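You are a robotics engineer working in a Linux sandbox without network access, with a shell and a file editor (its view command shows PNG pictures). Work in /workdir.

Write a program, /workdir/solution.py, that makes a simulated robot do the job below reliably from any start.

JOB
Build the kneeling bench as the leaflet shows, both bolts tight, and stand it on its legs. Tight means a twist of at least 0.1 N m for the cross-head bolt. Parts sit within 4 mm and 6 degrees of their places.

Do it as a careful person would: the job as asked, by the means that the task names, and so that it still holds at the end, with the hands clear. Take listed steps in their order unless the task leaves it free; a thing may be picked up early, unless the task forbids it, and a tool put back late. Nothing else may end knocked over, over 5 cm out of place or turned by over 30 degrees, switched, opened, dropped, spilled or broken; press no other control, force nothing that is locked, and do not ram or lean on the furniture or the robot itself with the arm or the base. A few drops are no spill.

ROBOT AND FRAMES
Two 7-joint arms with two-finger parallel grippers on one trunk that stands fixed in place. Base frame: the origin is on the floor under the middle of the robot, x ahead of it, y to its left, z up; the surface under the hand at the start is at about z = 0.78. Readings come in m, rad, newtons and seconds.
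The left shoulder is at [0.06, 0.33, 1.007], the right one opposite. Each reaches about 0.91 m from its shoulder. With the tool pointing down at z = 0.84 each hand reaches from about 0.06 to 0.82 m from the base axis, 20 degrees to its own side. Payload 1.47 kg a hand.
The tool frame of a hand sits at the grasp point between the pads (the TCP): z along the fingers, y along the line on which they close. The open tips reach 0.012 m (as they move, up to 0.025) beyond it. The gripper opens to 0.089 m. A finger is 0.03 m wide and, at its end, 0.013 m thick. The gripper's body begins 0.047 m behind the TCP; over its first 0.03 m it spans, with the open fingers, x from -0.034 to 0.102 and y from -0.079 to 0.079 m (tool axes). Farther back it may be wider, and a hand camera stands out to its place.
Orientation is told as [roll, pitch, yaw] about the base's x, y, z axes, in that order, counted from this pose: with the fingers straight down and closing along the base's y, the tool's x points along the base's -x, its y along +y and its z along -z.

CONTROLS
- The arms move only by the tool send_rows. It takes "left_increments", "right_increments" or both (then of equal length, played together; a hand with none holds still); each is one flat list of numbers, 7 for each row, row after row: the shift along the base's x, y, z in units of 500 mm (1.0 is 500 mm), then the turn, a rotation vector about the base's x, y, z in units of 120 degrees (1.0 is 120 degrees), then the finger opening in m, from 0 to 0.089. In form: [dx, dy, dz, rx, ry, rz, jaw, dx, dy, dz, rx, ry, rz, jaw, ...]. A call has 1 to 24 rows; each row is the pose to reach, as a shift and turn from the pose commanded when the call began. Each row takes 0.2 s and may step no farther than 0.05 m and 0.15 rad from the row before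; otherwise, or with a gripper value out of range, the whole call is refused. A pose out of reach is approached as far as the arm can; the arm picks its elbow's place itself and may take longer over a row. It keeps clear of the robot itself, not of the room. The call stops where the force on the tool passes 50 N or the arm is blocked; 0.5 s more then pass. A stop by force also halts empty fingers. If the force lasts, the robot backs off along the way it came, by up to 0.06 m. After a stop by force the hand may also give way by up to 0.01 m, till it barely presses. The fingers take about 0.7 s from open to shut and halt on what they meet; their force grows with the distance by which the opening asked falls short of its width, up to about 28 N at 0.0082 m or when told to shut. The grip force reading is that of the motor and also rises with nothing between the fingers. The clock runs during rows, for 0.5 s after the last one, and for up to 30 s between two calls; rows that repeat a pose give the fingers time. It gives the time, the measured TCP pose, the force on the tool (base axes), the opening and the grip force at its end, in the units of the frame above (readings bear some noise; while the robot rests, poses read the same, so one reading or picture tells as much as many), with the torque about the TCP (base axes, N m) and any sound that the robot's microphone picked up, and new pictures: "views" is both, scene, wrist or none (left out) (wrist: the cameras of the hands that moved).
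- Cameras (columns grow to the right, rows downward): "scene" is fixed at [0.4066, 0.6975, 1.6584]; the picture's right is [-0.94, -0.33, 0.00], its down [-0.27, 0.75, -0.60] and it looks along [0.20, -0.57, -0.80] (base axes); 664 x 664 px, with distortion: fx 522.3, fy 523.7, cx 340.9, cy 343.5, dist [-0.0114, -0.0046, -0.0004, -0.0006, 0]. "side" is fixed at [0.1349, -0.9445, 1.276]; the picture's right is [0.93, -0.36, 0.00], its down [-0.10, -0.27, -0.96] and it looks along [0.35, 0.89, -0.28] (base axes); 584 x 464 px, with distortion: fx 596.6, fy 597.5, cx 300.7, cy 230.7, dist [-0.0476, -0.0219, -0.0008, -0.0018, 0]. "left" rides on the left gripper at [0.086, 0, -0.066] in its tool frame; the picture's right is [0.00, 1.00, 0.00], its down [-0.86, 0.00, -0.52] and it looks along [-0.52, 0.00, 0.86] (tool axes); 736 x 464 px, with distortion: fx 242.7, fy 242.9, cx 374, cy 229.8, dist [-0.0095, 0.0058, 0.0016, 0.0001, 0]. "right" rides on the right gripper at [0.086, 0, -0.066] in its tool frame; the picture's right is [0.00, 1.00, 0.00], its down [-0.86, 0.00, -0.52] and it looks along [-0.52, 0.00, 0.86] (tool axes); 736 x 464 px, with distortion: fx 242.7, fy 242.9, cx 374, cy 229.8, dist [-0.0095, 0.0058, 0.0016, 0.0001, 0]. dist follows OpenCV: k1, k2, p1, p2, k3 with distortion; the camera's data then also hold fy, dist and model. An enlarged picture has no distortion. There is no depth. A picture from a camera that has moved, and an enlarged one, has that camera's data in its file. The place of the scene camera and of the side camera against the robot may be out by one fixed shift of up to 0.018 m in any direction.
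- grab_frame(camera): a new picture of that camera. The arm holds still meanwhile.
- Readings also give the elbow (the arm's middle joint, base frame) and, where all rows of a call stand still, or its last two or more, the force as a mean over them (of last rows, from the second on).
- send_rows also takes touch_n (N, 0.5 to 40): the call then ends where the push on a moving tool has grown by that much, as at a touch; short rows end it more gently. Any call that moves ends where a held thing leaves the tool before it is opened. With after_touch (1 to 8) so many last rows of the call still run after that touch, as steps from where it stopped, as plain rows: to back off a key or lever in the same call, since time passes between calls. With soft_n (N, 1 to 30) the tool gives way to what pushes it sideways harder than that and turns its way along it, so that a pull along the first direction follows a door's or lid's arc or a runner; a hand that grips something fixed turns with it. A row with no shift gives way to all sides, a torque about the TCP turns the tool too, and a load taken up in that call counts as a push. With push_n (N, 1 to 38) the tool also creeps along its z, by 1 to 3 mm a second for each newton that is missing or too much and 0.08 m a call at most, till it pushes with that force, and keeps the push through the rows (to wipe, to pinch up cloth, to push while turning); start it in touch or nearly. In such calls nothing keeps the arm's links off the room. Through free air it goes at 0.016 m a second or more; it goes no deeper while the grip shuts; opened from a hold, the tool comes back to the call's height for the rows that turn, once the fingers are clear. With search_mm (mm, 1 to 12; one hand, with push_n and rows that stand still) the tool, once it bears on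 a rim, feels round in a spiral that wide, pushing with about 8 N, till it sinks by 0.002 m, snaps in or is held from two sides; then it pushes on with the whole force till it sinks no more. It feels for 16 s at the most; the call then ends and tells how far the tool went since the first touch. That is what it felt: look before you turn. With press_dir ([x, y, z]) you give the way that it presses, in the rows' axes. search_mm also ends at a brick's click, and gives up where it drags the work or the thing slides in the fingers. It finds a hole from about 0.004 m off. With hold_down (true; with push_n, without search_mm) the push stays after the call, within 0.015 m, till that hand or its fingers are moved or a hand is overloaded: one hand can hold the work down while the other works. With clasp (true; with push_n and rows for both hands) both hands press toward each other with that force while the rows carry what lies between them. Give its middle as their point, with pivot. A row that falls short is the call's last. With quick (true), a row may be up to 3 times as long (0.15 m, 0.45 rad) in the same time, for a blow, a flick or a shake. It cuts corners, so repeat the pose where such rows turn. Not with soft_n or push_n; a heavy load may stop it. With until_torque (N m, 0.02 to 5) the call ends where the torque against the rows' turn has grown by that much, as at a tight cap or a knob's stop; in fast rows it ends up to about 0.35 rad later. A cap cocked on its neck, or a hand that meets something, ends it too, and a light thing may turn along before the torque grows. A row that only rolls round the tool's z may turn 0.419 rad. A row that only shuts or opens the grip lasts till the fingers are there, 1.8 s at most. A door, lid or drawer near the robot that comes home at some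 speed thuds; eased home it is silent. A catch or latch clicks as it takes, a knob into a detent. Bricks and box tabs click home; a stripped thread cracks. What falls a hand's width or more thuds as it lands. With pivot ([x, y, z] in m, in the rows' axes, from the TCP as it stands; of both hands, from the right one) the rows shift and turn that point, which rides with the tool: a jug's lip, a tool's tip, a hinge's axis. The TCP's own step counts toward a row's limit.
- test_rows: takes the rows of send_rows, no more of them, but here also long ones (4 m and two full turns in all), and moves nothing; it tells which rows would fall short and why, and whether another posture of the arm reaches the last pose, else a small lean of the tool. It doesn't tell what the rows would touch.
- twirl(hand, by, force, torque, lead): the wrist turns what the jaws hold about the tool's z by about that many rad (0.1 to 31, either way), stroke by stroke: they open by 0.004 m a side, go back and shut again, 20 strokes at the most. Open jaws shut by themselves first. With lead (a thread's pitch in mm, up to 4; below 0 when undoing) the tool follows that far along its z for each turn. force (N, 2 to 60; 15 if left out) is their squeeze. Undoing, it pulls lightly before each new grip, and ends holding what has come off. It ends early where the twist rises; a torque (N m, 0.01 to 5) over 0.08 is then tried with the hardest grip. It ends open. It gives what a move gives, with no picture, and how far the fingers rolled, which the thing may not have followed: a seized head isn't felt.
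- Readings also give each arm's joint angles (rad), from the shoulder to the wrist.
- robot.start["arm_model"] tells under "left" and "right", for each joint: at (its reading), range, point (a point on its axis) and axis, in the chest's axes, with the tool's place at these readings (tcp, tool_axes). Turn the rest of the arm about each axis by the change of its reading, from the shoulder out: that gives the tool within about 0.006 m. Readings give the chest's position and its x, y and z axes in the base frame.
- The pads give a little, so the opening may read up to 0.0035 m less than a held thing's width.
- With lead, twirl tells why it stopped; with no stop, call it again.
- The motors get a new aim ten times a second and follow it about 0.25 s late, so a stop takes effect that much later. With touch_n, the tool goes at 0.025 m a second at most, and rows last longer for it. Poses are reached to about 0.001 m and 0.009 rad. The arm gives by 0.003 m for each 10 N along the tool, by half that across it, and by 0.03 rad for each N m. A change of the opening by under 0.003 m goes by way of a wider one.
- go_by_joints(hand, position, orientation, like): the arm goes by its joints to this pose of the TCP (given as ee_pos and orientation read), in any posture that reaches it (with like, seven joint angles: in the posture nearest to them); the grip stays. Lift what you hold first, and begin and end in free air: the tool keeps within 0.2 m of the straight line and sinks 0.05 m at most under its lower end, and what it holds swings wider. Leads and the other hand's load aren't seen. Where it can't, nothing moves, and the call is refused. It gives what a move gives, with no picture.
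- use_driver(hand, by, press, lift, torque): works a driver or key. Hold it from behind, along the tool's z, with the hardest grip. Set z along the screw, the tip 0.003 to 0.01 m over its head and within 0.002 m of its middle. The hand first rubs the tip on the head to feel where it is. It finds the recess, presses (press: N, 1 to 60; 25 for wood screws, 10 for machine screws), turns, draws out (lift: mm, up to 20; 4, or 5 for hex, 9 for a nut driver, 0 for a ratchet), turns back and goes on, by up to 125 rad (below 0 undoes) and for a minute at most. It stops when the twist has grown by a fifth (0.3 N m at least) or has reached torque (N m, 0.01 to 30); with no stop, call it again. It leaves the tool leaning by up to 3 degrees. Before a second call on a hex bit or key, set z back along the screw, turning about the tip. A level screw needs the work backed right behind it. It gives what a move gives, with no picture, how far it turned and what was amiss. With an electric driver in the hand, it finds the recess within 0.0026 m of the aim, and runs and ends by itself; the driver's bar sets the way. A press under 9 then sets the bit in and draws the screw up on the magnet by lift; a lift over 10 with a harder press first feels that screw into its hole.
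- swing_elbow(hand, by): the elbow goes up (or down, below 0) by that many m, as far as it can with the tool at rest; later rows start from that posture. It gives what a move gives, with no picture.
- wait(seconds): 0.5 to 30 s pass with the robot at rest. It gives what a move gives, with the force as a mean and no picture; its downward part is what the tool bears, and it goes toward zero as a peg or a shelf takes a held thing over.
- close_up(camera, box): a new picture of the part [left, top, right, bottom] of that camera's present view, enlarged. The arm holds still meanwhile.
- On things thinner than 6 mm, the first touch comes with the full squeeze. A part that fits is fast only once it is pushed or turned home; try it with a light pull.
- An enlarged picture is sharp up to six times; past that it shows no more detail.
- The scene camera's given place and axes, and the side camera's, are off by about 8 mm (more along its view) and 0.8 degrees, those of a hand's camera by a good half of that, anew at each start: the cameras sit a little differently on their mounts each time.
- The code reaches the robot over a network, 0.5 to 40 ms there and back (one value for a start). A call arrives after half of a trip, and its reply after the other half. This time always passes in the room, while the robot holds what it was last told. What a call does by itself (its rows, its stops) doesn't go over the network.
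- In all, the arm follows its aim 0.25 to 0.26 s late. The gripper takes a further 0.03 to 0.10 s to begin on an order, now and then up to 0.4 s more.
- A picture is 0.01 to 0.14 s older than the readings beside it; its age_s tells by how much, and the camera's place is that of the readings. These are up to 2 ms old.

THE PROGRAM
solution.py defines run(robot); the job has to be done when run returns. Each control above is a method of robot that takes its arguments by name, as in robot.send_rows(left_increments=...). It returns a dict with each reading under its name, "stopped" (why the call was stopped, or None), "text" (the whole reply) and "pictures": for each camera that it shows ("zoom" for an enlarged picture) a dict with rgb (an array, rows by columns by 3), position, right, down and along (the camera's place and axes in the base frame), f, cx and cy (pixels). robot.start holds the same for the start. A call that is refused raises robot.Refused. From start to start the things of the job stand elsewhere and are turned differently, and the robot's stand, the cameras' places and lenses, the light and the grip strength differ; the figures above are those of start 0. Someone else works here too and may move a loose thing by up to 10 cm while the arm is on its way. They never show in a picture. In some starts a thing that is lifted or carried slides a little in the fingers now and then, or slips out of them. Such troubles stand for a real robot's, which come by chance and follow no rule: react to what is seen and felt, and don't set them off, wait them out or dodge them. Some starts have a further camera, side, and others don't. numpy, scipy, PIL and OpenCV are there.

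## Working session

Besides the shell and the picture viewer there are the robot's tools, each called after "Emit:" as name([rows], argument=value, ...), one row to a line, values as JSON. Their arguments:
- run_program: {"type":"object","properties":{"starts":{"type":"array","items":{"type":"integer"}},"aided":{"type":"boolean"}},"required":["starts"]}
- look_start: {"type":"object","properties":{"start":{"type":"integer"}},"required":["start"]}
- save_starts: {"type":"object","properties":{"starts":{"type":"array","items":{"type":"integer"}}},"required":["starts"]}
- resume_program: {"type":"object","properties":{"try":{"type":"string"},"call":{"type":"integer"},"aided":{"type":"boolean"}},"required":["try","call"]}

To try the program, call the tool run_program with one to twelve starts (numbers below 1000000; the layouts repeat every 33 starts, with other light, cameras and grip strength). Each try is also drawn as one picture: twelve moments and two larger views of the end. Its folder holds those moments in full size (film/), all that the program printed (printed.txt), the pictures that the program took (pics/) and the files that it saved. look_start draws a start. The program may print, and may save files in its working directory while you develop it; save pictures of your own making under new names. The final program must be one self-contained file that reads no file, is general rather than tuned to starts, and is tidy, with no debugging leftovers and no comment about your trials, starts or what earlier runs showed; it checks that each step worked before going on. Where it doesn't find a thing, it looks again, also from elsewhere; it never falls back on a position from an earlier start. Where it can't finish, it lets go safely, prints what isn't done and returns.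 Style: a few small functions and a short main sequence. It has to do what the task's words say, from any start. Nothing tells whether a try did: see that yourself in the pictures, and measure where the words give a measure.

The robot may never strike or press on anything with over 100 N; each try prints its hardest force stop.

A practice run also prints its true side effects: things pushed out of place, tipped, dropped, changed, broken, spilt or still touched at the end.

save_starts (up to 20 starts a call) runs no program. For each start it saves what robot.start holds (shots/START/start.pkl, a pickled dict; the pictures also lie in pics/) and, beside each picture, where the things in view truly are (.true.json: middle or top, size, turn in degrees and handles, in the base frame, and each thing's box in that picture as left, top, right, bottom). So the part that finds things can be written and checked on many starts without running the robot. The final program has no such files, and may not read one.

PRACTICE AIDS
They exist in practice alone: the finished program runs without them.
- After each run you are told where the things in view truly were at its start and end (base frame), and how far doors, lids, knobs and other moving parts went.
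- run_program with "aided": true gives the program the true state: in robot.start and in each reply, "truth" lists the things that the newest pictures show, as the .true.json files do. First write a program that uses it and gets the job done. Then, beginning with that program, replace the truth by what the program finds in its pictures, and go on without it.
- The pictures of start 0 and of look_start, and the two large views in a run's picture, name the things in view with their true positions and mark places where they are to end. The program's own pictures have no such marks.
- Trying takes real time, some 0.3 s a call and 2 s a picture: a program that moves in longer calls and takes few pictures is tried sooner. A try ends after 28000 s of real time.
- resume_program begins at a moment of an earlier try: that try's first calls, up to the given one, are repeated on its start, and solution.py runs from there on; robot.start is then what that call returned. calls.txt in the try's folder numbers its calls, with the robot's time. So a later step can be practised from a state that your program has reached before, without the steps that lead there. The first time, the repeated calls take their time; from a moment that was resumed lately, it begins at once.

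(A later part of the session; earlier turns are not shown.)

```bash
cd /workdir; wc -l src/*.py; cat src/a_geometry.py src/b_parts.py
```

```text
  133 src/a_geometry.py
  145 src/b_parts.py
  258 src/c_robot.py
  130 src/d_plan.py
  229 src/e_fit.py
  272 src/f_sight.py
  548 src/g_steps.py
   72 src/h_main.py
 1787 total
"""Builds the kneeling bench (legs, locking bar, two bolts) and stands it on its legs."""
import contextlib
import copy
import functools
import itertools
from collections import namedtuple

import cv2
import numpy as np
from scipy import ndimage
from scipy.optimize import least_squares
from scipy.spatial import ConvexHull
from scipy.spatial.transform import Rotation

TABLE = 0.78
X, Y, UP = np.eye(3)


class Trouble(Exception):
    """A step did not work out."""


# ---------------------------------------------------------------- geometry (m, rad)

def first(items):
    return items[0]


def turn(vector):
    return Rotation.from_rotvec(vector).as_matrix()


def turn_vector(matrix):
    return Rotation.from_matrix(matrix).as_rotvec()


def length(vectors):
    return np.sqrt(np.square(vectors).sum(-1))


def unit(vectors):
    return vectors / np.maximum(length(vectors), 1e-12)[..., None]


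def cross(a, b):
    return a[..., [1, 2, 0]] * b[..., [2, 0, 1]] - a[..., [2, 0, 1]] * b[..., [1, 2, 0]]


def wrap(angle):
    return (angle + np.pi) % (2 * np.pi) - np.pi


def heading(vector):
    return np.arctan2(vector[1], vector[0])


def at_height(point, z):
    return np.array([point[0], point[1], z])


class Pose:
    """A rigid frame; pose @ pose chains frames and pose @ points maps points out of it."""

    def __init__(self, p=(0, 0, 0), R=np.eye(3)):
        self.p, self.R = np.array(p, float), np.array(R, float)

    def __matmul__(self, other):
        if isinstance(other, Pose):
            return Pose(self @ other.p, self.R @ other.R)
        return np.asarray(other, float) @ self.R.T + self.p

    def __add__(self, shift):
        return Pose(self.p + shift, self.R)

    x = property(lambda self: self.R[:, 0])
    y = property(lambda self: self.R[:, 1])
    z = property(lambda self: self.R[:, 2])
    inv = property(lambda self: Pose(-self.p @ self.R, self.R.T))

    def at_height(self, z):
        return Pose(at_height(self.p, z), self.R)

    def turned(self, vector, pivot):
        R = turn(vector)
        return Pose(pivot + R @ (self.p - pivot), R @ self.R)

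    def near(self, other, tolerance):
        return length(self.p - other.p) < tolerance and length(turn_vector(self.R @ other.R.T)) < 6 * tolerance


def flat(point=(0, 0, 0), yaw=0.0):
    return Pose(point, turn(UP * yaw))


def glide(start, goal, speed, spin=0.0, pivot=None):
    """Poses, one a row, from start to goal; spin is the part of the turn made about the vertical."""
    swing = turn_vector(goal.R @ (turn(UP * spin) @ start.R).T)
    arm = np.zeros(3) if pivot is None else start.inv @ pivot
    shift, angle = goal @ arm - start @ arm, abs(spin) + length(swing)
    rows = max((length(shift) + angle * length(arm)) / (0.2 * speed), angle / min(0.13, speed), 1e-3)
    steps = np.ones(int(np.ceil(rows)))
    if len(steps) > 2:
        steps = np.r_[0.4, steps, 0.4]
    parts = np.cumsum(steps)[:, None] / steps.sum()
    turns = turn(parts * swing) @ turn(parts * UP * spin) @ start.R
    return [Pose(start @ arm + part * shift - R @ arm, R) for part, R in zip(parts, turns)]


def box(*limits):
    """A box as its middle and three half edges, from its limits (or half sizes) along x, y and z."""
    limits = np.array([limit if np.ndim(limit) else (-limit, limit) for limit in limits], float)
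    return np.vstack([limits.mean(1), np.diag(np.abs(limits[:, 1] - limits[:, 0]) / 2)])


def placed(boxes, pose):
    boxes = np.reshape(boxes, (-1, 4, 3)) @ pose.R.T
    boxes[:, 0] += pose.p
    return boxes


def gaps(movers, obstacles):
    """For each obstacle box, how far it is at least from the nearest moving box (at most 0.05)."""
    apart = movers[:, None, 0] - obstacles[None, :, 0]
    spans = np.abs(movers[:, 1:]).sum(1)[:, None] + np.abs(obstacles[:, 1:]).sum(1)[None]
    i, j = np.nonzero((np.abs(apart) - spans).max(2) < 0.05)
    edges = np.concatenate([movers[i, 1:], obstacles[j, 1:]], 1)
    across = cross(edges[:, :3, None], edges[:, None, 3:]).reshape(-1, 9, 3)
    axes = unit(np.concatenate([edges, across + 1e-9 * edges[:, :1]], 1))
    between = np.abs(axes @ apart[i, j, :, None])[..., 0] - np.abs(axes @ edges.transpose(0, 2, 1)).sum(2)
    result = np.full(len(obstacles), 0.05)
    np.minimum.at(result, j, between.max(1))
    return result


# ---------------------------------------------------------------- the things of the job

def edges(corners, rounding, spacing):
    """Points along the edges of a convex body less its rounding, each with its tangent and its faces' normals."""
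    corners = np.array(corners, float)
    hull, rows = ConvexHull(corners - rounding * np.sign(corners - corners.mean(0))), []
    for (i, k), j in np.ndenumerate(hull.neighbors):
        normals = hull.equations[[i, j], :3]
        a, b = hull.points[np.delete(hull.simplices[i], k)]
        if i < j and normals[0] @ normals[1] < 0.999:
            count = int(np.ceil(np.sqrt(length(b - a) / spacing)))
            rows += [[a + (b - a) * (n + 0.5) / count, unit(b - a), *normals] for n in range(count)]
    return np.array(rows)


def corners_of(boxes):
    boxes = np.reshape(boxes, (-1, 4, 3))
    return (boxes[:, :1] + np.array(list(itertools.product((-1, 1), repeat=3))) @ boxes[:, 1:]).reshape(-1, 3)


def rod(*rings, without=0):
    """The edges of a round body through rings of some radius and height, without its top (1) or bottom (-1)."""
    angles = np.linspace(0, 2 * np.pi, 16, endpoint=False)
    rows = edges([(r * np.cos(a), r * np.sin(a), z) for a in angles for r, z in rings], 0, 0.001)
    return rows[(without * rows[:, 2:, 2]).max(1) < 0.99]


def rims(hollow, *frames):
    """The edges round a hollow's top, for each frame that has one in its x-y plane: points, tangents and normals."""
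    rows = hollow[(hollow[:, 2, 2] > 0.99) != (hollow[:, 3, 2] > 0.99)]
    rows[:, 2:] = UP
    return np.concatenate([placed(rows, frame) for frame in frames])


def pit(half_x, half_y):
    return edges(corners_of(box(half_x, half_y, (-0.01, 0))), 0, 0.001)


# The seat's frame lies on its upturned face, x to the robot's left and y toward the robot.
SEAT_TOP, LEG_FOOT, DRIVER_TIP = TABLE + 0.02, TABLE + 0.014, TABLE + 0.006
SLOT_DEPTH, LEG_FACE = 0.012, 0.009
SLOTS = np.array([[-0.16, 0, -SLOT_DEPTH], [0.16, 0, -SLOT_DEPTH]])
INSERTS = np.array([[-0.085, 0, 0], [0.085, 0, 0]])
BAR_HOLES = INSERTS + UP * 0.009
MORTISE, BAR_RESTS, BAR_TOP = 0.020, 0.019, 0.028
BOLT_LOOSE, BOLT_TIGHT, PITCH, RECESS = 0.0375, 0.032, 0.001, 0.0028

# boxes: for keeping clear; turns: like poses about z; lead: the point that enters an opening first;
# slip: how far it may move in the fingers (across, down, in pitch); rests: the ways it may lie about;
# nests: the poses that it can keep in the bench, in the seat's frame.
Kind = namedtuple("Kind", "name boxes looks turns lead slip rests nests", defaults=(None, 1, (0, 0, 0), None, (), ()))
# tone: weights for the logarithms of red, green and blue that give a high sum on the thing and a low one on the table.
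Looks = namedtuple("Looks", "edges rounding tone marks least", defaults=(np.zeros((0, 4, 3)), 0.3))
CHERRY, RED, YELLOW, GREEN, STEEL = np.float32([(16, -24, 8), (2, -2, 0), (-3, 6, -3), (-4, 4, 0), (-5, 0, 3.7)])

SEAT_BOX, BAR_BOX, POWER_BOX = box(0.21, 0.08, (-0.02, 0)), box(0.183, 0.018, 0.009), box(0.021, 0.021, (0.111, 0.22))
LEG_CORNERS = [(x, y, z) for x in (-0.009, 0.009) for y, z in ((-0.065, 0), (0.065, 0), (0.065, 0.156), (-0.065, 0.174))]
BAR_CORNERS = corners_of([box(0.171, 0.018, 0.009), box(0.183, 0.015, 0.006)])
SLOT_RIMS = rims(pit(0.0095, 0.0655), *(Pose(at_height(slot, 0)) for slot in SLOTS))
MORTISE_RIMS = rims(pit(0.01, 0.019), *(Pose([side * LEG_FACE, 0, 0.032], turn(side * Y * np.pi / 2)) for side in (-1, 1)))
HOLE_RIMS = rims(rod((0.0033, -0.01), (0.0033, 0)), *map(Pose, BAR_HOLES))
BOLT_EDGES = np.concatenate([rod((0.0046, 0), (0.0054, -0.001), (0.0054, -0.004)),
                             rod((0.0029, -0.012), (0.0029, -0.0375), (0.0015, -0.039), without=1)])
HANDLE_EDGES = np.concatenate([rod((0.0117, 0.0892), (0.0117, 0.1), without=1),
                               rod((0.0108, 0.106), (0.0135, 0.13), (0.0145, 0.165), (0.0125, 0.186), (0.0095, 0.19), without=-1)])
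# Places of the bar's middle along the seat: its nose meets the first leg, the first push ends, it meets the second.
FIRST_LEG, THROUGH, SECOND_LEG = -0.352, -0.135, -0.032
ON_SIDE, STANDING = np.radians(95.9), np.radians(172.1)
PROFILE = np.array([(0, y, z) for y, z in ((0.08, 0), (-0.08, 0), (0.08, -0.02), (-0.08, -0.02),
                                           (0.065, 0.144), (-0.065, 0.162))])


def rolled(angle, clear=0.0):
    """The seat's frame with the bench rolled toward the robot by an angle, centred over a place on the table."""
    R = turn(-angle * X)
    outline = PROFILE @ R.T
    return Pose([0, -(outline[:, 1].min() + outline[:, 1].max()) / 2, clear - outline[:, 2].min()], R)


def in_mortise(end, along):
    """The bar's pose on the seat with its middle so far along, coming from one end (-1 or 1)."""
    return flat([-end * along, 0, MORTISE], 0 if end < 0 else np.pi)


def bar_rests(end, along):
    """The bar's pose once it is let go: level in both legs, else with its longer end hanging down."""
    pose, inside = in_mortise(end, along) + UP * (BAR_RESTS - MORTISE), along - FIRST_LEG - 2 * LEG_FACE
    if along < -0.169:
        return pose.turned(pose.y * -min(0.11, 0.03 / (0.366 - inside)), np.array([end * (0.16 + LEG_FACE), 0, 0.01]))
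    return pose.turned(pose.y * 0.01 / inside * (along < SECOND_LEG), np.array([end * (0.16 - LEG_FACE), 0, 0.01]))


def lying(*ways):
    """Poses on a level top, for each height above it and turn about y."""
    return [Pose(UP * height, turn(Y * angle)) for height, angle in ways]


SEAT = Kind("seat", [SEAT_BOX], Looks(edges(corners_of(SEAT_BOX), 0.003, 0.0005), 0.003, CHERRY, SLOT_RIMS),
            2, rests=[rolled(angle) for angle in (0, 0.2, ON_SIDE, STANDING)])
LEG = Kind("leg", [box(0.009, 0.065, (0, 0.174))], Looks(edges(LEG_CORNERS, 0.0015, 0.0003), 0.0015, CHERRY, MORTISE_RIMS),
           1, (0, 0.065, 0), (0.008, 0.03, 0.07), lying((0, 0), (0.009, np.pi / 2), (0.009, -np.pi / 2)),
           [pose for slot in SLOTS for pose in (Pose(slot), Pose(slot + UP * SLOT_DEPTH), *(
               Pose(slot).turned(side * 0.092 * X, slot - side * Y * 0.065) for side in (-1, 1)))])
BAR = Kind("locking bar", [BAR_BOX], Looks(edges(BAR_CORNERS, 0.001, 0.0005), 0.001, CHERRY, HOLE_RIMS),
           2, (0.183, 0, 0), (0.006, 0.008, 0.15), lying((0.009, 0)),
           [bar_rests(end, along) for end in (-1, 1) for along in np.arange(-0.336, 0.005, 0.012)])
BOLT = Kind("bolt", [box(0.0045, 0.0045, (-0.039, 0))], Looks(BOLT_EDGES, 0, STEEL),
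            24, (0, 0, -0.039), (0.0004, 0.005, 0.25), lying((0.039, 0), (0.0056, 1.5)),
            [Pose(insert + UP * height) for insert in INSERTS for height in (BOLT_LOOSE, 0.05, 0.067)])
DRIVER = Kind("driver", [box(0.0125, 0.0125, (0.09, 0.19))], Looks(HANDLE_EDGES, 0, YELLOW),
              24, (0, 0, 0), (0.001, 0.02, 0.15), lying((0.009, 1.535)))
SHAFT = Kind("shaft", [box(0.003, 0.003, (0, 0.09))], Looks(rod((0.0006, 0), (0.0028, 0.01), (0.0028, 0.025), without=1), 0, STEEL))
POWER_DRIVER = Kind("electric driver", [POWER_BOX, box(0.013, 0.013, (0, 0.111))],
                    Looks(edges(corners_of(POWER_BOX), 0.006, 0.0003), 0.0057, RED), 4)
TOOL_BLOCK = Kind("tool block", [box(0.095, 0.035, (0, 0.07))])
HOLDER = Kind("leg holder", [box(0.095, 0.08, (0, 0.03))])
MAT = Kind("mat", [box(0.305, 0.09, (0, 0.125))],
           Looks(edges(corners_of(box(0.305, 0.085, (0.03, 0.05))), 0, 0.002), 0, GREEN, least=0.15), 2)
TABLE_TOP = Kind("table", [box(1.5, 1.5, (-0.1, 0))])


class Part:
    """A thing on the table, or one that rides on a carrier: a hand or the seat."""

    def __init__(self, kind, pose):
        self.kind, self.lost = kind, False
        self.put(pose)

    def put(self, pose, carrier=None):
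        self.carrier, self.local = carrier, carrier.pose.inv @ pose if carrier else pose

    pose = property(lambda self: self.carrier.pose @ self.local if self.carrier else self.local)
    boxes = property(lambda self: placed(self.kind.boxes, self.pose))
    middle = property(lambda self: self.boxes[0, 0])
    size = property(lambda self: length(self.kind.boxes[0][1:]).max())
    fitted = property(lambda self: isinstance(self.carrier, Part))

    def goes_with(self, thing):
        return thing is self or thing is self.carrier or (isinstance(self.carrier, Part) and self.carrier.goes_with(thing))

    def alike(self, pose):
        """The poses in which the part looks and fits the same as in this one."""
        return [pose @ flat(yaw=2 * np.pi * k / self.kind.turns) for k in range(self.kind.turns)]
```

```bash
cd /workdir; cat src/c_robot.py src/d_plan.py
```

```text
# ---------------------------------------------------------------- the robot
# Tool axes: z along the fingers, y along their closing, x toward the hand's camera.

DOWNWARD = np.diag([-1.0, 1.0, -1.0])
MOUNT = np.array([0.0864, 0.0, -0.0661])
SHOULDERS = {"left": np.array([0.06, 0.33, 1.007]), "right": np.array([0.06, -0.33, 1.007])}
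UPPER_ARM, FOREARM, WRIST_LENGTH, WRIST_OFFSET = 0.298, 0.351, 0.247, 0.076
TRUNK = np.array([box((-0.1, 0.17), (side * 0.22, side * 0.44), (0.7, 1.35)) for side in (-1, 1)])
OPEN, FINGERTIP, FINGER_HALF = 0.089, 0.0245, 0.016
WANTED_STOPS = {"touch_n": "as much as was asked", "until_torque": "torque"}


def tool_down(point, yaw, lean=0.0):
    """Fingers down with the camera toward yaw; lean tips the fingers toward the camera's side."""
    return Pose(point, turn(UP * (yaw + np.pi)) @ DOWNWARD @ turn(Y * lean))


def tool_yaw(pose):
    """The camera's side of the tool, once the tool is swung straight down."""
    swing = unit(cross(pose.z, -UP)) * np.arccos(np.clip(-pose.z[2], -1, 1))
    return heading(turn(swing) @ pose.x)


def way_up(tool):
    """The direction nearest to straight up in which fingers slide along what lies between them."""
    return unit(UP - tool.y[2] * tool.y)


@functools.lru_cache
def gripper_boxes(jaw):
    boxes = [box(0.036, 0.054, (-0.155, -0.0505)), box((-0.062, -0.035), 0.019, (-0.125, -0.083)),
             box((0.035, 0.113), 0.02, (-0.135, -0.066)), box(0.046, 0.046, (-0.3, -0.155))]
    for thick, along in ((0.013, (-0.015, FINGERTIP)), (0.026, (-0.035, -0.015)), (0.038, (-0.09, -0.033))):
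        boxes += [box(FINGER_HALF, (side * jaw / 2, side * (jaw / 2 + thick)), along) for side in (-1, 1)]
    return np.array(boxes)


class View:
    """A picture and its camera."""

    def __init__(self, picture, shift=np.zeros(3), fix=np.zeros(6), in_front=np.zeros((0, 4, 3))):
        self.rgb, self.in_front = picture["rgb"], in_front
        axes = np.array([picture["right"], picture["down"], picture["along"]]).T
        self.mounted = Pose(picture["position"] - shift, Rotation.from_matrix(axes).as_matrix())
        self.f = np.array([picture["f"], picture.get("fy", picture["f"])])
        self.centre = np.array([picture["cx"], picture["cy"]])
        self.dist = picture.get("dist", np.zeros(5))
        self.size = np.array(self.rgb.shape[1::-1])
        self.adjust(fix)

    def adjust(self, fix):
        self.camera = self.mounted @ Pose(fix[:3], turn(fix[3:]))

    def pixels(self, points):
        local = (np.asarray(points) - self.camera.p) @ self.camera.R
        n = np.clip(local[..., :2] / np.maximum(local[..., 2:], 1e-6), -2.5, 2.5)
        k1, k2, p1, p2, k3 = self.dist
        a, b = n[..., 0], n[..., 1]
        r2 = np.minimum(a * a + b * b, 4.0)
        skew = np.stack([2 * p1 * a * b + p2 * (r2 + 2 * a * a), p1 * (r2 + 2 * b * b) + 2 * p2 * a * b], -1)
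        return (n * (1 + r2 * (k1 + r2 * (k2 + r2 * k3)))[..., None] + skew) * self.f + self.centre

    def colours(self):
        return np.log(cv2.GaussianBlur(self.rgb.astype(np.float32), (0, 0), 0.7) + 6)

    def table_tone(self, tone):
        """A tone's value on the table, which is the least red of the woods in the picture."""
        colours = self.colours[::4, ::4].reshape(-1, 3)
        steps = -np.diff(colours)
        wood = colours[np.all((steps > 0.15) & (steps < 0.9), axis=1)] if steps.max() > 0.15 else colours
        return np.median(wood[wood @ CHERRY <= np.median(wood @ CHERRY)] @ tone)

    def shows(self, points, blockers):
        """Which points lie in the picture, hidden neither by the gripper nor by other boxes."""
        boxes, pixels = np.concatenate([self.in_front, blockers]), self.pixels(points)
        axes = boxes[:, 1:] / np.square(boxes[:, 1:]).sum(2, keepdims=True)
        start = np.einsum("bij,bj->bi", axes, self.camera.p - boxes[:, 0])
        step = np.tensordot(points - self.camera.p, axes, (-1, 2)) + 1e-12
        enter, leave = ((-np.sign(step) - start) / step).max(-1), ((np.sign(step) - start) / step).min(-1)
        hidden = ((enter < leave) & (enter < 0.995) & (enter > 0.02)).any(-1)
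        return ~hidden & np.all((pixels >= 3) & (pixels < self.size - 4), axis=-1)

    def sample(self, image, points, outside=np.nan):
        """The image's values at a two-dimensional array of points in the room."""
        grid = self.pixels(points).astype(np.float32)
        return cv2.remap(image, grid[..., 0], grid[..., 1], cv2.INTER_LINEAR,
                         borderMode=cv2.BORDER_CONSTANT, borderValue=(outside,) * 3)


class Hand:
    """One arm with its gripper and camera."""

    def __init__(self, rig, side):
        self.rig, self.side, self.shoulder = rig, side, SHOULDERS[side]
        self.sign = 1 if side == "left" else -1
        self.jaw = self.wide = min(self.opening, OPEN)
        self.fix, self.shifts = np.zeros(6), []
        self.lens = View(rig.reading["pictures"][side])
        self.mount = Pose(MOUNT, self.pose.R.T @ self.lens.camera.R)

    def read(self, name):
        return np.array(self.rig.reading[f"{self.side}_{name}"])

    opening = property(lambda self: float(self.read("opening")))
    other = property(lambda self: next(hand for hand in self.rig.hands if hand is not self))
    held = property(lambda self: next((part for part in self.rig.parts if part.carrier is self), None))

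    @property
    def pose(self):
        return Pose(self.read("ee_pos"), Rotation.from_euler("xyz", self.read("orientation")).as_matrix() @ DOWNWARD)

    @property
    def rest(self):
        """A pose beside the work, and no farther out than need be."""
        out = np.clip(0.6 + self.sign * self.rig.front.p[1], 0.42, 0.55)
        return tool_down([0.3, self.sign * out, 1.15], self.sign * 1.0)

    def wrist(self, pose):
        """The wrist joint's place, counted from the shoulder."""
        arm = pose.p - WRIST_LENGTH * pose.z - self.shoulder
        return arm - WRIST_OFFSET * unit(arm - (arm @ pose.z) * pose.z)

    def roll(self, pose):
        """About the last joint's angle at a pose: 0 with the camera on the far side."""
        return wrap(tool_yaw(pose) - heading(self.wrist(pose)))

    def spare_reach(self, pose):
        """How far the wrist is from the nearer of its outer and inner limits."""
        distance = length(self.wrist(pose))
        return min(UPPER_ARM + FOREARM - distance, distance - 0.14)

    def drawn_in(self, pose, spare=0.02):
        """The pose, brought level toward the shoulder until it is in reach."""
        while length(self.wrist(pose)) > UPPER_ARM + FOREARM - spare and length(self.wrist(pose)[:2]) > 0.1:
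            pose = pose + -0.005 * unit(at_height(self.wrist(pose), 0))
        return pose

    def boxes(self, pose, jaw):
        """The room that the gripper and the forearm take up, with the elbow only half raised."""
        wrist = self.wrist(pose)
        along = (UPPER_ARM ** 2 - FOREARM ** 2 + wrist @ wrist) / (2 * length(wrist))
        elbow = along * unit(wrist) + UP * 0.5 * np.sqrt(max(UPPER_ARM ** 2 - along ** 2, 0))
        half, side = (wrist - elbow) / 2, unit(cross(wrist - elbow, UP + 1e-6))
        forearm = [self.shoulder + elbow + half, half, 0.045 * side, 0.045 * cross(unit(half), side)]
        return np.concatenate([placed(gripper_boxes(jaw), pose), [forearm]])

    def obstacles(self, without):
        """All things but those that go with this hand or a part, and the other arm if a load keeps it in place."""
        arm = [self.other.boxes(self.other.pose, self.other.opening)] if self.other.held not in (None, without) else []
        return np.concatenate([self.rig.boxes(without), *arm])

    def spin_to(self, goal):
        """The turn about the vertical to a goal that stays within the last joint's range."""
        joint = self.sign * self.read("joint angles")[6]
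        roll = joint + wrap(self.roll(self.pose) - joint)
        return self.roll(goal) - roll + wrap(heading(self.wrist(goal)) - heading(self.wrist(self.pose)))

    def rows(self, poses):
        now = self.pose
        return {f"{self.side}_increments": [
            float(value) for pose in poses for value in
            (*(pose.p - now.p) / 0.5, *turn_vector(pose.R @ now.R.T) / np.radians(120), self.jaw)]}

    def follow(self, poses, **options):
        """Play the poses; true if a touch or twist that was asked for ended them. Any other stop is trouble."""
        while poses:
            lead_in = glide(self.pose, poses[0], 0.245)[:-1]
            poses = lead_in + poses
            count = min(24, len(poses))
            reply = self.rig.call("send_rows", **self.rows(poses[:count]), **options)
            stopped = reply["stopped"]
            if stopped and any(option in options and words in stopped for option, words in WANTED_STOPS.items()):
                return True
            if "out of reach" in reply["text"]:
                count = max((k + 1 for k in range(len(lead_in), count) if self.pose.near(poses[k], 0.008)), default=0)
            if stopped or not count:
                raise Trouble(f"the {self.side} arm stopped: {stopped or 'out of reach'}")
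            poses = poses[count:]
        return False

    def move(self, goal, speed=0.1, pivot=None, **options):
        return self.follow(glide(self.pose, goal, speed, pivot=pivot), **options)

    def shift(self, offset, speed=0.1, **options):
        return self.move(self.pose + offset, speed, **options)

    def settle(self, goal, point=None):
        """Go to a nearby pose, then shift until the tool, or a point that goes with it, is where it should be."""
        arm = np.zeros(3) if point is None else goal.inv @ point
        if not self.pose.near(goal, 0.0012):
            self.move(goal, 0.06)
        error = goal @ arm - self.pose @ arm
        if np.abs(error).max() > 0.0006:
            self.shift(0.9 * error)

    def raise_elbow(self):
        line, elbow = unit(self.wrist(self.pose)), self.read("elbow") - self.shoulder
        aside = elbow - (elbow @ line) * line
        highest = length(aside) * length(line[:2])
        if aside[2] < 0.85 * highest - 0.01:
            self.rig.call("swing_elbow", hand=self.side, by=float(0.97 * highest - aside[2]))

    def grip(self, jaw):
        self.jaw = jaw
        self.follow([self.pose])

    def look(self, points=None, margin=0.0):
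        """A picture from this hand, enlarged round the points if there are any."""
        if points is None:
            picture = self.rig.robot.grab_frame(camera=self.side)["pictures"][self.side]
        else:
            self.lens.camera, size = self.pose @ self.mount, self.lens.size
            pixels = self.lens.pixels(np.atleast_2d(points))
            pad = margin * self.lens.f[0] / length(np.atleast_2d(points) - self.lens.camera.p)[:, None]
            low, high = (pixels - pad).min(0), (pixels + pad).max(0)
            half = np.clip(((high - low) / size).max(), 1 / 6, 0.98) * size / 2
            middle = np.clip((low + high) / 2, half, size - half)
            corners = [int(value) for value in (*(middle - half), *(middle + half))]
            picture = self.rig.robot.close_up(camera=self.side, box=corners)["pictures"]["zoom"]
        self.shifts.append(picture["position"] - self.pose @ MOUNT)
        return View(picture, np.median(self.shifts[-15:], axis=0), self.fix, self.boxes(self.pose, self.opening))


class Rig:
    """The robot with its latest readings, and the things that it knows of."""

    def __init__(self, robot):
        self.robot, self.reading = robot, robot.start
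        self.hands = [Hand(self, side) for side in SHOULDERS]
        self.parts = [Part(TABLE_TOP, flat(UP * TABLE))]
        self.front, self.driver_home, self.tight = flat([0.42, 0, SEAT_TOP], np.pi / 2), None, []

    seat = property(lambda self: self.one(SEAT))

    def call(self, name, **arguments):
        self.reading = getattr(self.robot, name)(**arguments)
        return self.reading

    def all(self, kind):
        return [part for part in self.parts if part.kind is kind]

    def one(self, kind):
        return self.all(kind)[0]

    def fitted(self, kind):
        return [part for part in self.all(kind) if part.fitted]

    def boxes(self, without=None):
        """The boxes of all things but those that go with a hand or part."""
        return np.concatenate([part.boxes for part in self.parts if not (without and part.goes_with(without))])

    def riders(self, carrier):
        """The boxes of all that goes with a hand or part, in its own frame."""
        boxes = [part.boxes for part in self.parts if part.goes_with(carrier)]
        return placed(np.concatenate(boxes or [np.zeros((0, 4, 3))]), carrier.pose.inv)


# ---------------------------------------------------------------- choosing grips and ways

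TRAVEL, CARRY = 1.05, TABLE + 0.04
Grip = namedtuple("Grip", "pose cost width jaw")
Plan = namedtuple("Plan", "cost hand grip ways")


def pinch(point, yaw, lean, width, jaw, aside=0.0, frame=Pose()):
    """A grip whose lowest fingertip corner is level with a point that lies aside in the pads."""
    tool = tool_down((0, 0, 0), yaw, lean)
    rise = FINGER_HALF * abs(np.sin(lean)) + aside * np.sin(lean)
    return Grip(frame @ (tool + (point + UP * rise - tool @ [aside, 0, FINGERTIP])), 8 * lean ** 2, width, jaw)


def strain(hand, poses, jaw, obstacles):
    """How awkward some poses are for a hand; infinite if one is out of reach or touches something."""
    reach = np.array([hand.spare_reach(pose) for pose in poses])
    roll = np.abs([hand.roll(pose) for pose in poses])
    if reach.min() < 0.005 or roll.max() > 2.7:
        return np.inf
    free = gaps(np.concatenate([hand.boxes(pose, jaw) for pose in poses]), obstacles)
    if free.min() < 0.0015:
        return np.inf
    return (0.02 / reach.min()) ** 2 + (roll.max() / 2.3) ** 4 + np.sum((0.008 / free) ** 2)


def best_ways(hand, part, grip, stations, budget=np.inf):
    """One way (a list of the part's poses) from each station, such that a grip suits them all; after their cost."""
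    others, chains = hand.obstacles(part), [(0.0, [], None)]
    for station in stations:
        longer = []
        for way in station:
            poses = [pose @ grip.pose for pose in way]
            own = 0 if poses[0].near(hand.pose, 1e-6) else strain(hand, poses, grip.jaw, others)
            yaw = hand.roll(poses[0]) + heading(hand.wrist(poses[0]))
            longer.append(min(((cost + own + (0.1 * (yaw - last) ** 2 if ways else 0), ways + [way], yaw)
                               for cost, ways, last in chains), key=first))
        chains = [chain for chain in longer if chain[0] < budget]
        if not chains:
            return np.inf, None
    return min(chains, key=first)[:2]


def choose(rig, part, grips, rise, *stations, source=None):
    """The hand and grip that serve best to take a part and then at all stations, each of which offers several ways."""
    hands, starts = rig.hands, upright_ways(part, source or part.pose, rise)
    if part.carrier and not source:
        starts = starts[:1]
        if not part.fitted:
            hands, starts = [part.carrier], [[part.pose]]
            grips = [Grip(part.local.inv, 0, part.carrier.opening, part.carrier.wide)]
    best = Plan(np.inf, None, None, None)
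    for grip, hand in itertools.product(sorted(grips, key=lambda grip: grip.cost), hands):
        if grip.cost < best.cost:
            extra, ways = best_ways(hand, part, grip, (starts, *stations), best.cost - grip.cost)
            if ways:
                best = Plan(grip.cost + extra, hand, grip, ways)
    return best


def upright_ways(part, pose, rise):
    return [[alike, alike + UP * rise / 2, alike + UP * rise] for alike in part.alike(pose)]


def crowding(rig, part, pose):
    """How close a part would come to other things in a pose; infinite if it would touch them."""
    free = gaps(placed(part.kind.boxes, pose), rig.boxes(part))
    return np.sum((0.01 / free) ** 2) if free.min() > 0.005 else np.inf


def detours():
    """Ways round things, cheapest first: extra height, a midpoint's shift, the turn's share on reaching and leaving it."""
    sides = [np.zeros(3)] + [far * flat(yaw=k * np.pi / 4).x for far in (0.08, 0.16, 0.26, 0.36) for k in range(8)]
    shares = {(0.5, 0.5): 0, (0, 0): 0.03, (1, 1): 0.03, (0, 1): 0.08}
    options = itertools.product((0, 0.015, 0.035, 0.06, 0.1, 0.14, 0.175, 0.23), sides, shares)
    return sorted(options, key=lambda option: 2.5 * option[0] + length(option[1]) + shares[option[2]])


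def route(hand, goal):
    """Poses that take a hand to a goal, in reach and clear of all things, with its load over the table."""
    rig, start = hand.rig, hand.pose
    load, obstacles = rig.riders(hand), hand.obstacles(hand)

    def room(pose):
        carried = placed(load, pose)
        free = gaps(np.concatenate([hand.boxes(pose, hand.jaw), carried]), obstacles)
        if not len(load):
            return free
        return np.r_[free, gaps(carried, TRUNK), 0.07 - (rig.front.inv @ carried[0, 0])[1]]

    if len(load):
        hanging = placed(load, start)
        floor = CARRY + start.p[2] - (hanging[:, 0, 2] - np.abs(hanging[:, 1:, 2]).sum(1)).min()
    else:
        floor = TRAVEL if length((goal.p - start.p)[:2]) > 0.12 else max(start.p[2], goal.p[2])
    at_ends = np.minimum(room(start), room(goal)) - 0.002
    spin, speed = hand.spin_to(goal), 0.12 if len(load) else 0.22
    swing = turn_vector(goal.R @ (turn(UP * spin) @ start.R).T)
    for margin, (rise, side, shares) in itertools.product((0.018, 0.008), detours()):
        over, onto = (hand.drawn_in(end.at_height(max(end.p[2], floor + rise)), 0.004) for end in (start, goal))
        middle = [hand.drawn_in(Pose((over.p + onto.p) / 2 + side, turn(share * swing) @ turn(UP * share * spin) @ start.R))
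                  for share in shares]
        stops, spins = [start, over, *middle, onto, goal], spin * np.diff([0, 0, *shares, 1, 1])
        poses = [pose for a, b, part in zip(stops, stops[1:], spins) if not a.near(b, 1e-4)
                 for pose in glide(a, b, speed, part)]
        mixed = [pose for k in (3, 1, 5, 0, 2, 4) for pose in poses[k::6]]
        if all(hand.spare_reach(pose) > 0 and np.all(room(pose) >= np.minimum(margin, at_ends)) for pose in mixed):
            return poses
    raise Trouble(f"no free way for the {hand.side} hand")


def fly(hand, goal):
    """Follow a route in stretches with the elbow up, where it is clear of the table and close to the body."""
    poses = route(hand, goal)
    summit = len(poses) - np.argmax([round(pose.p[2], 3) for pose in poses[::-1]] or [0])
    stops = sorted({*np.linspace(0, summit, summit // 11 + 2).astype(int), len(poses)})
    for start, end in zip(stops, stops[1:]):
        hand.raise_elbow()
        hand.follow(poses[start:end])


def park(hand):
    if not hand.held and not hand.pose.near(hand.rest, 0.03):
        fly(hand, hand.rest)


def travel(hand, goal):
    park(hand.other)
    fly(hand, goal)
```

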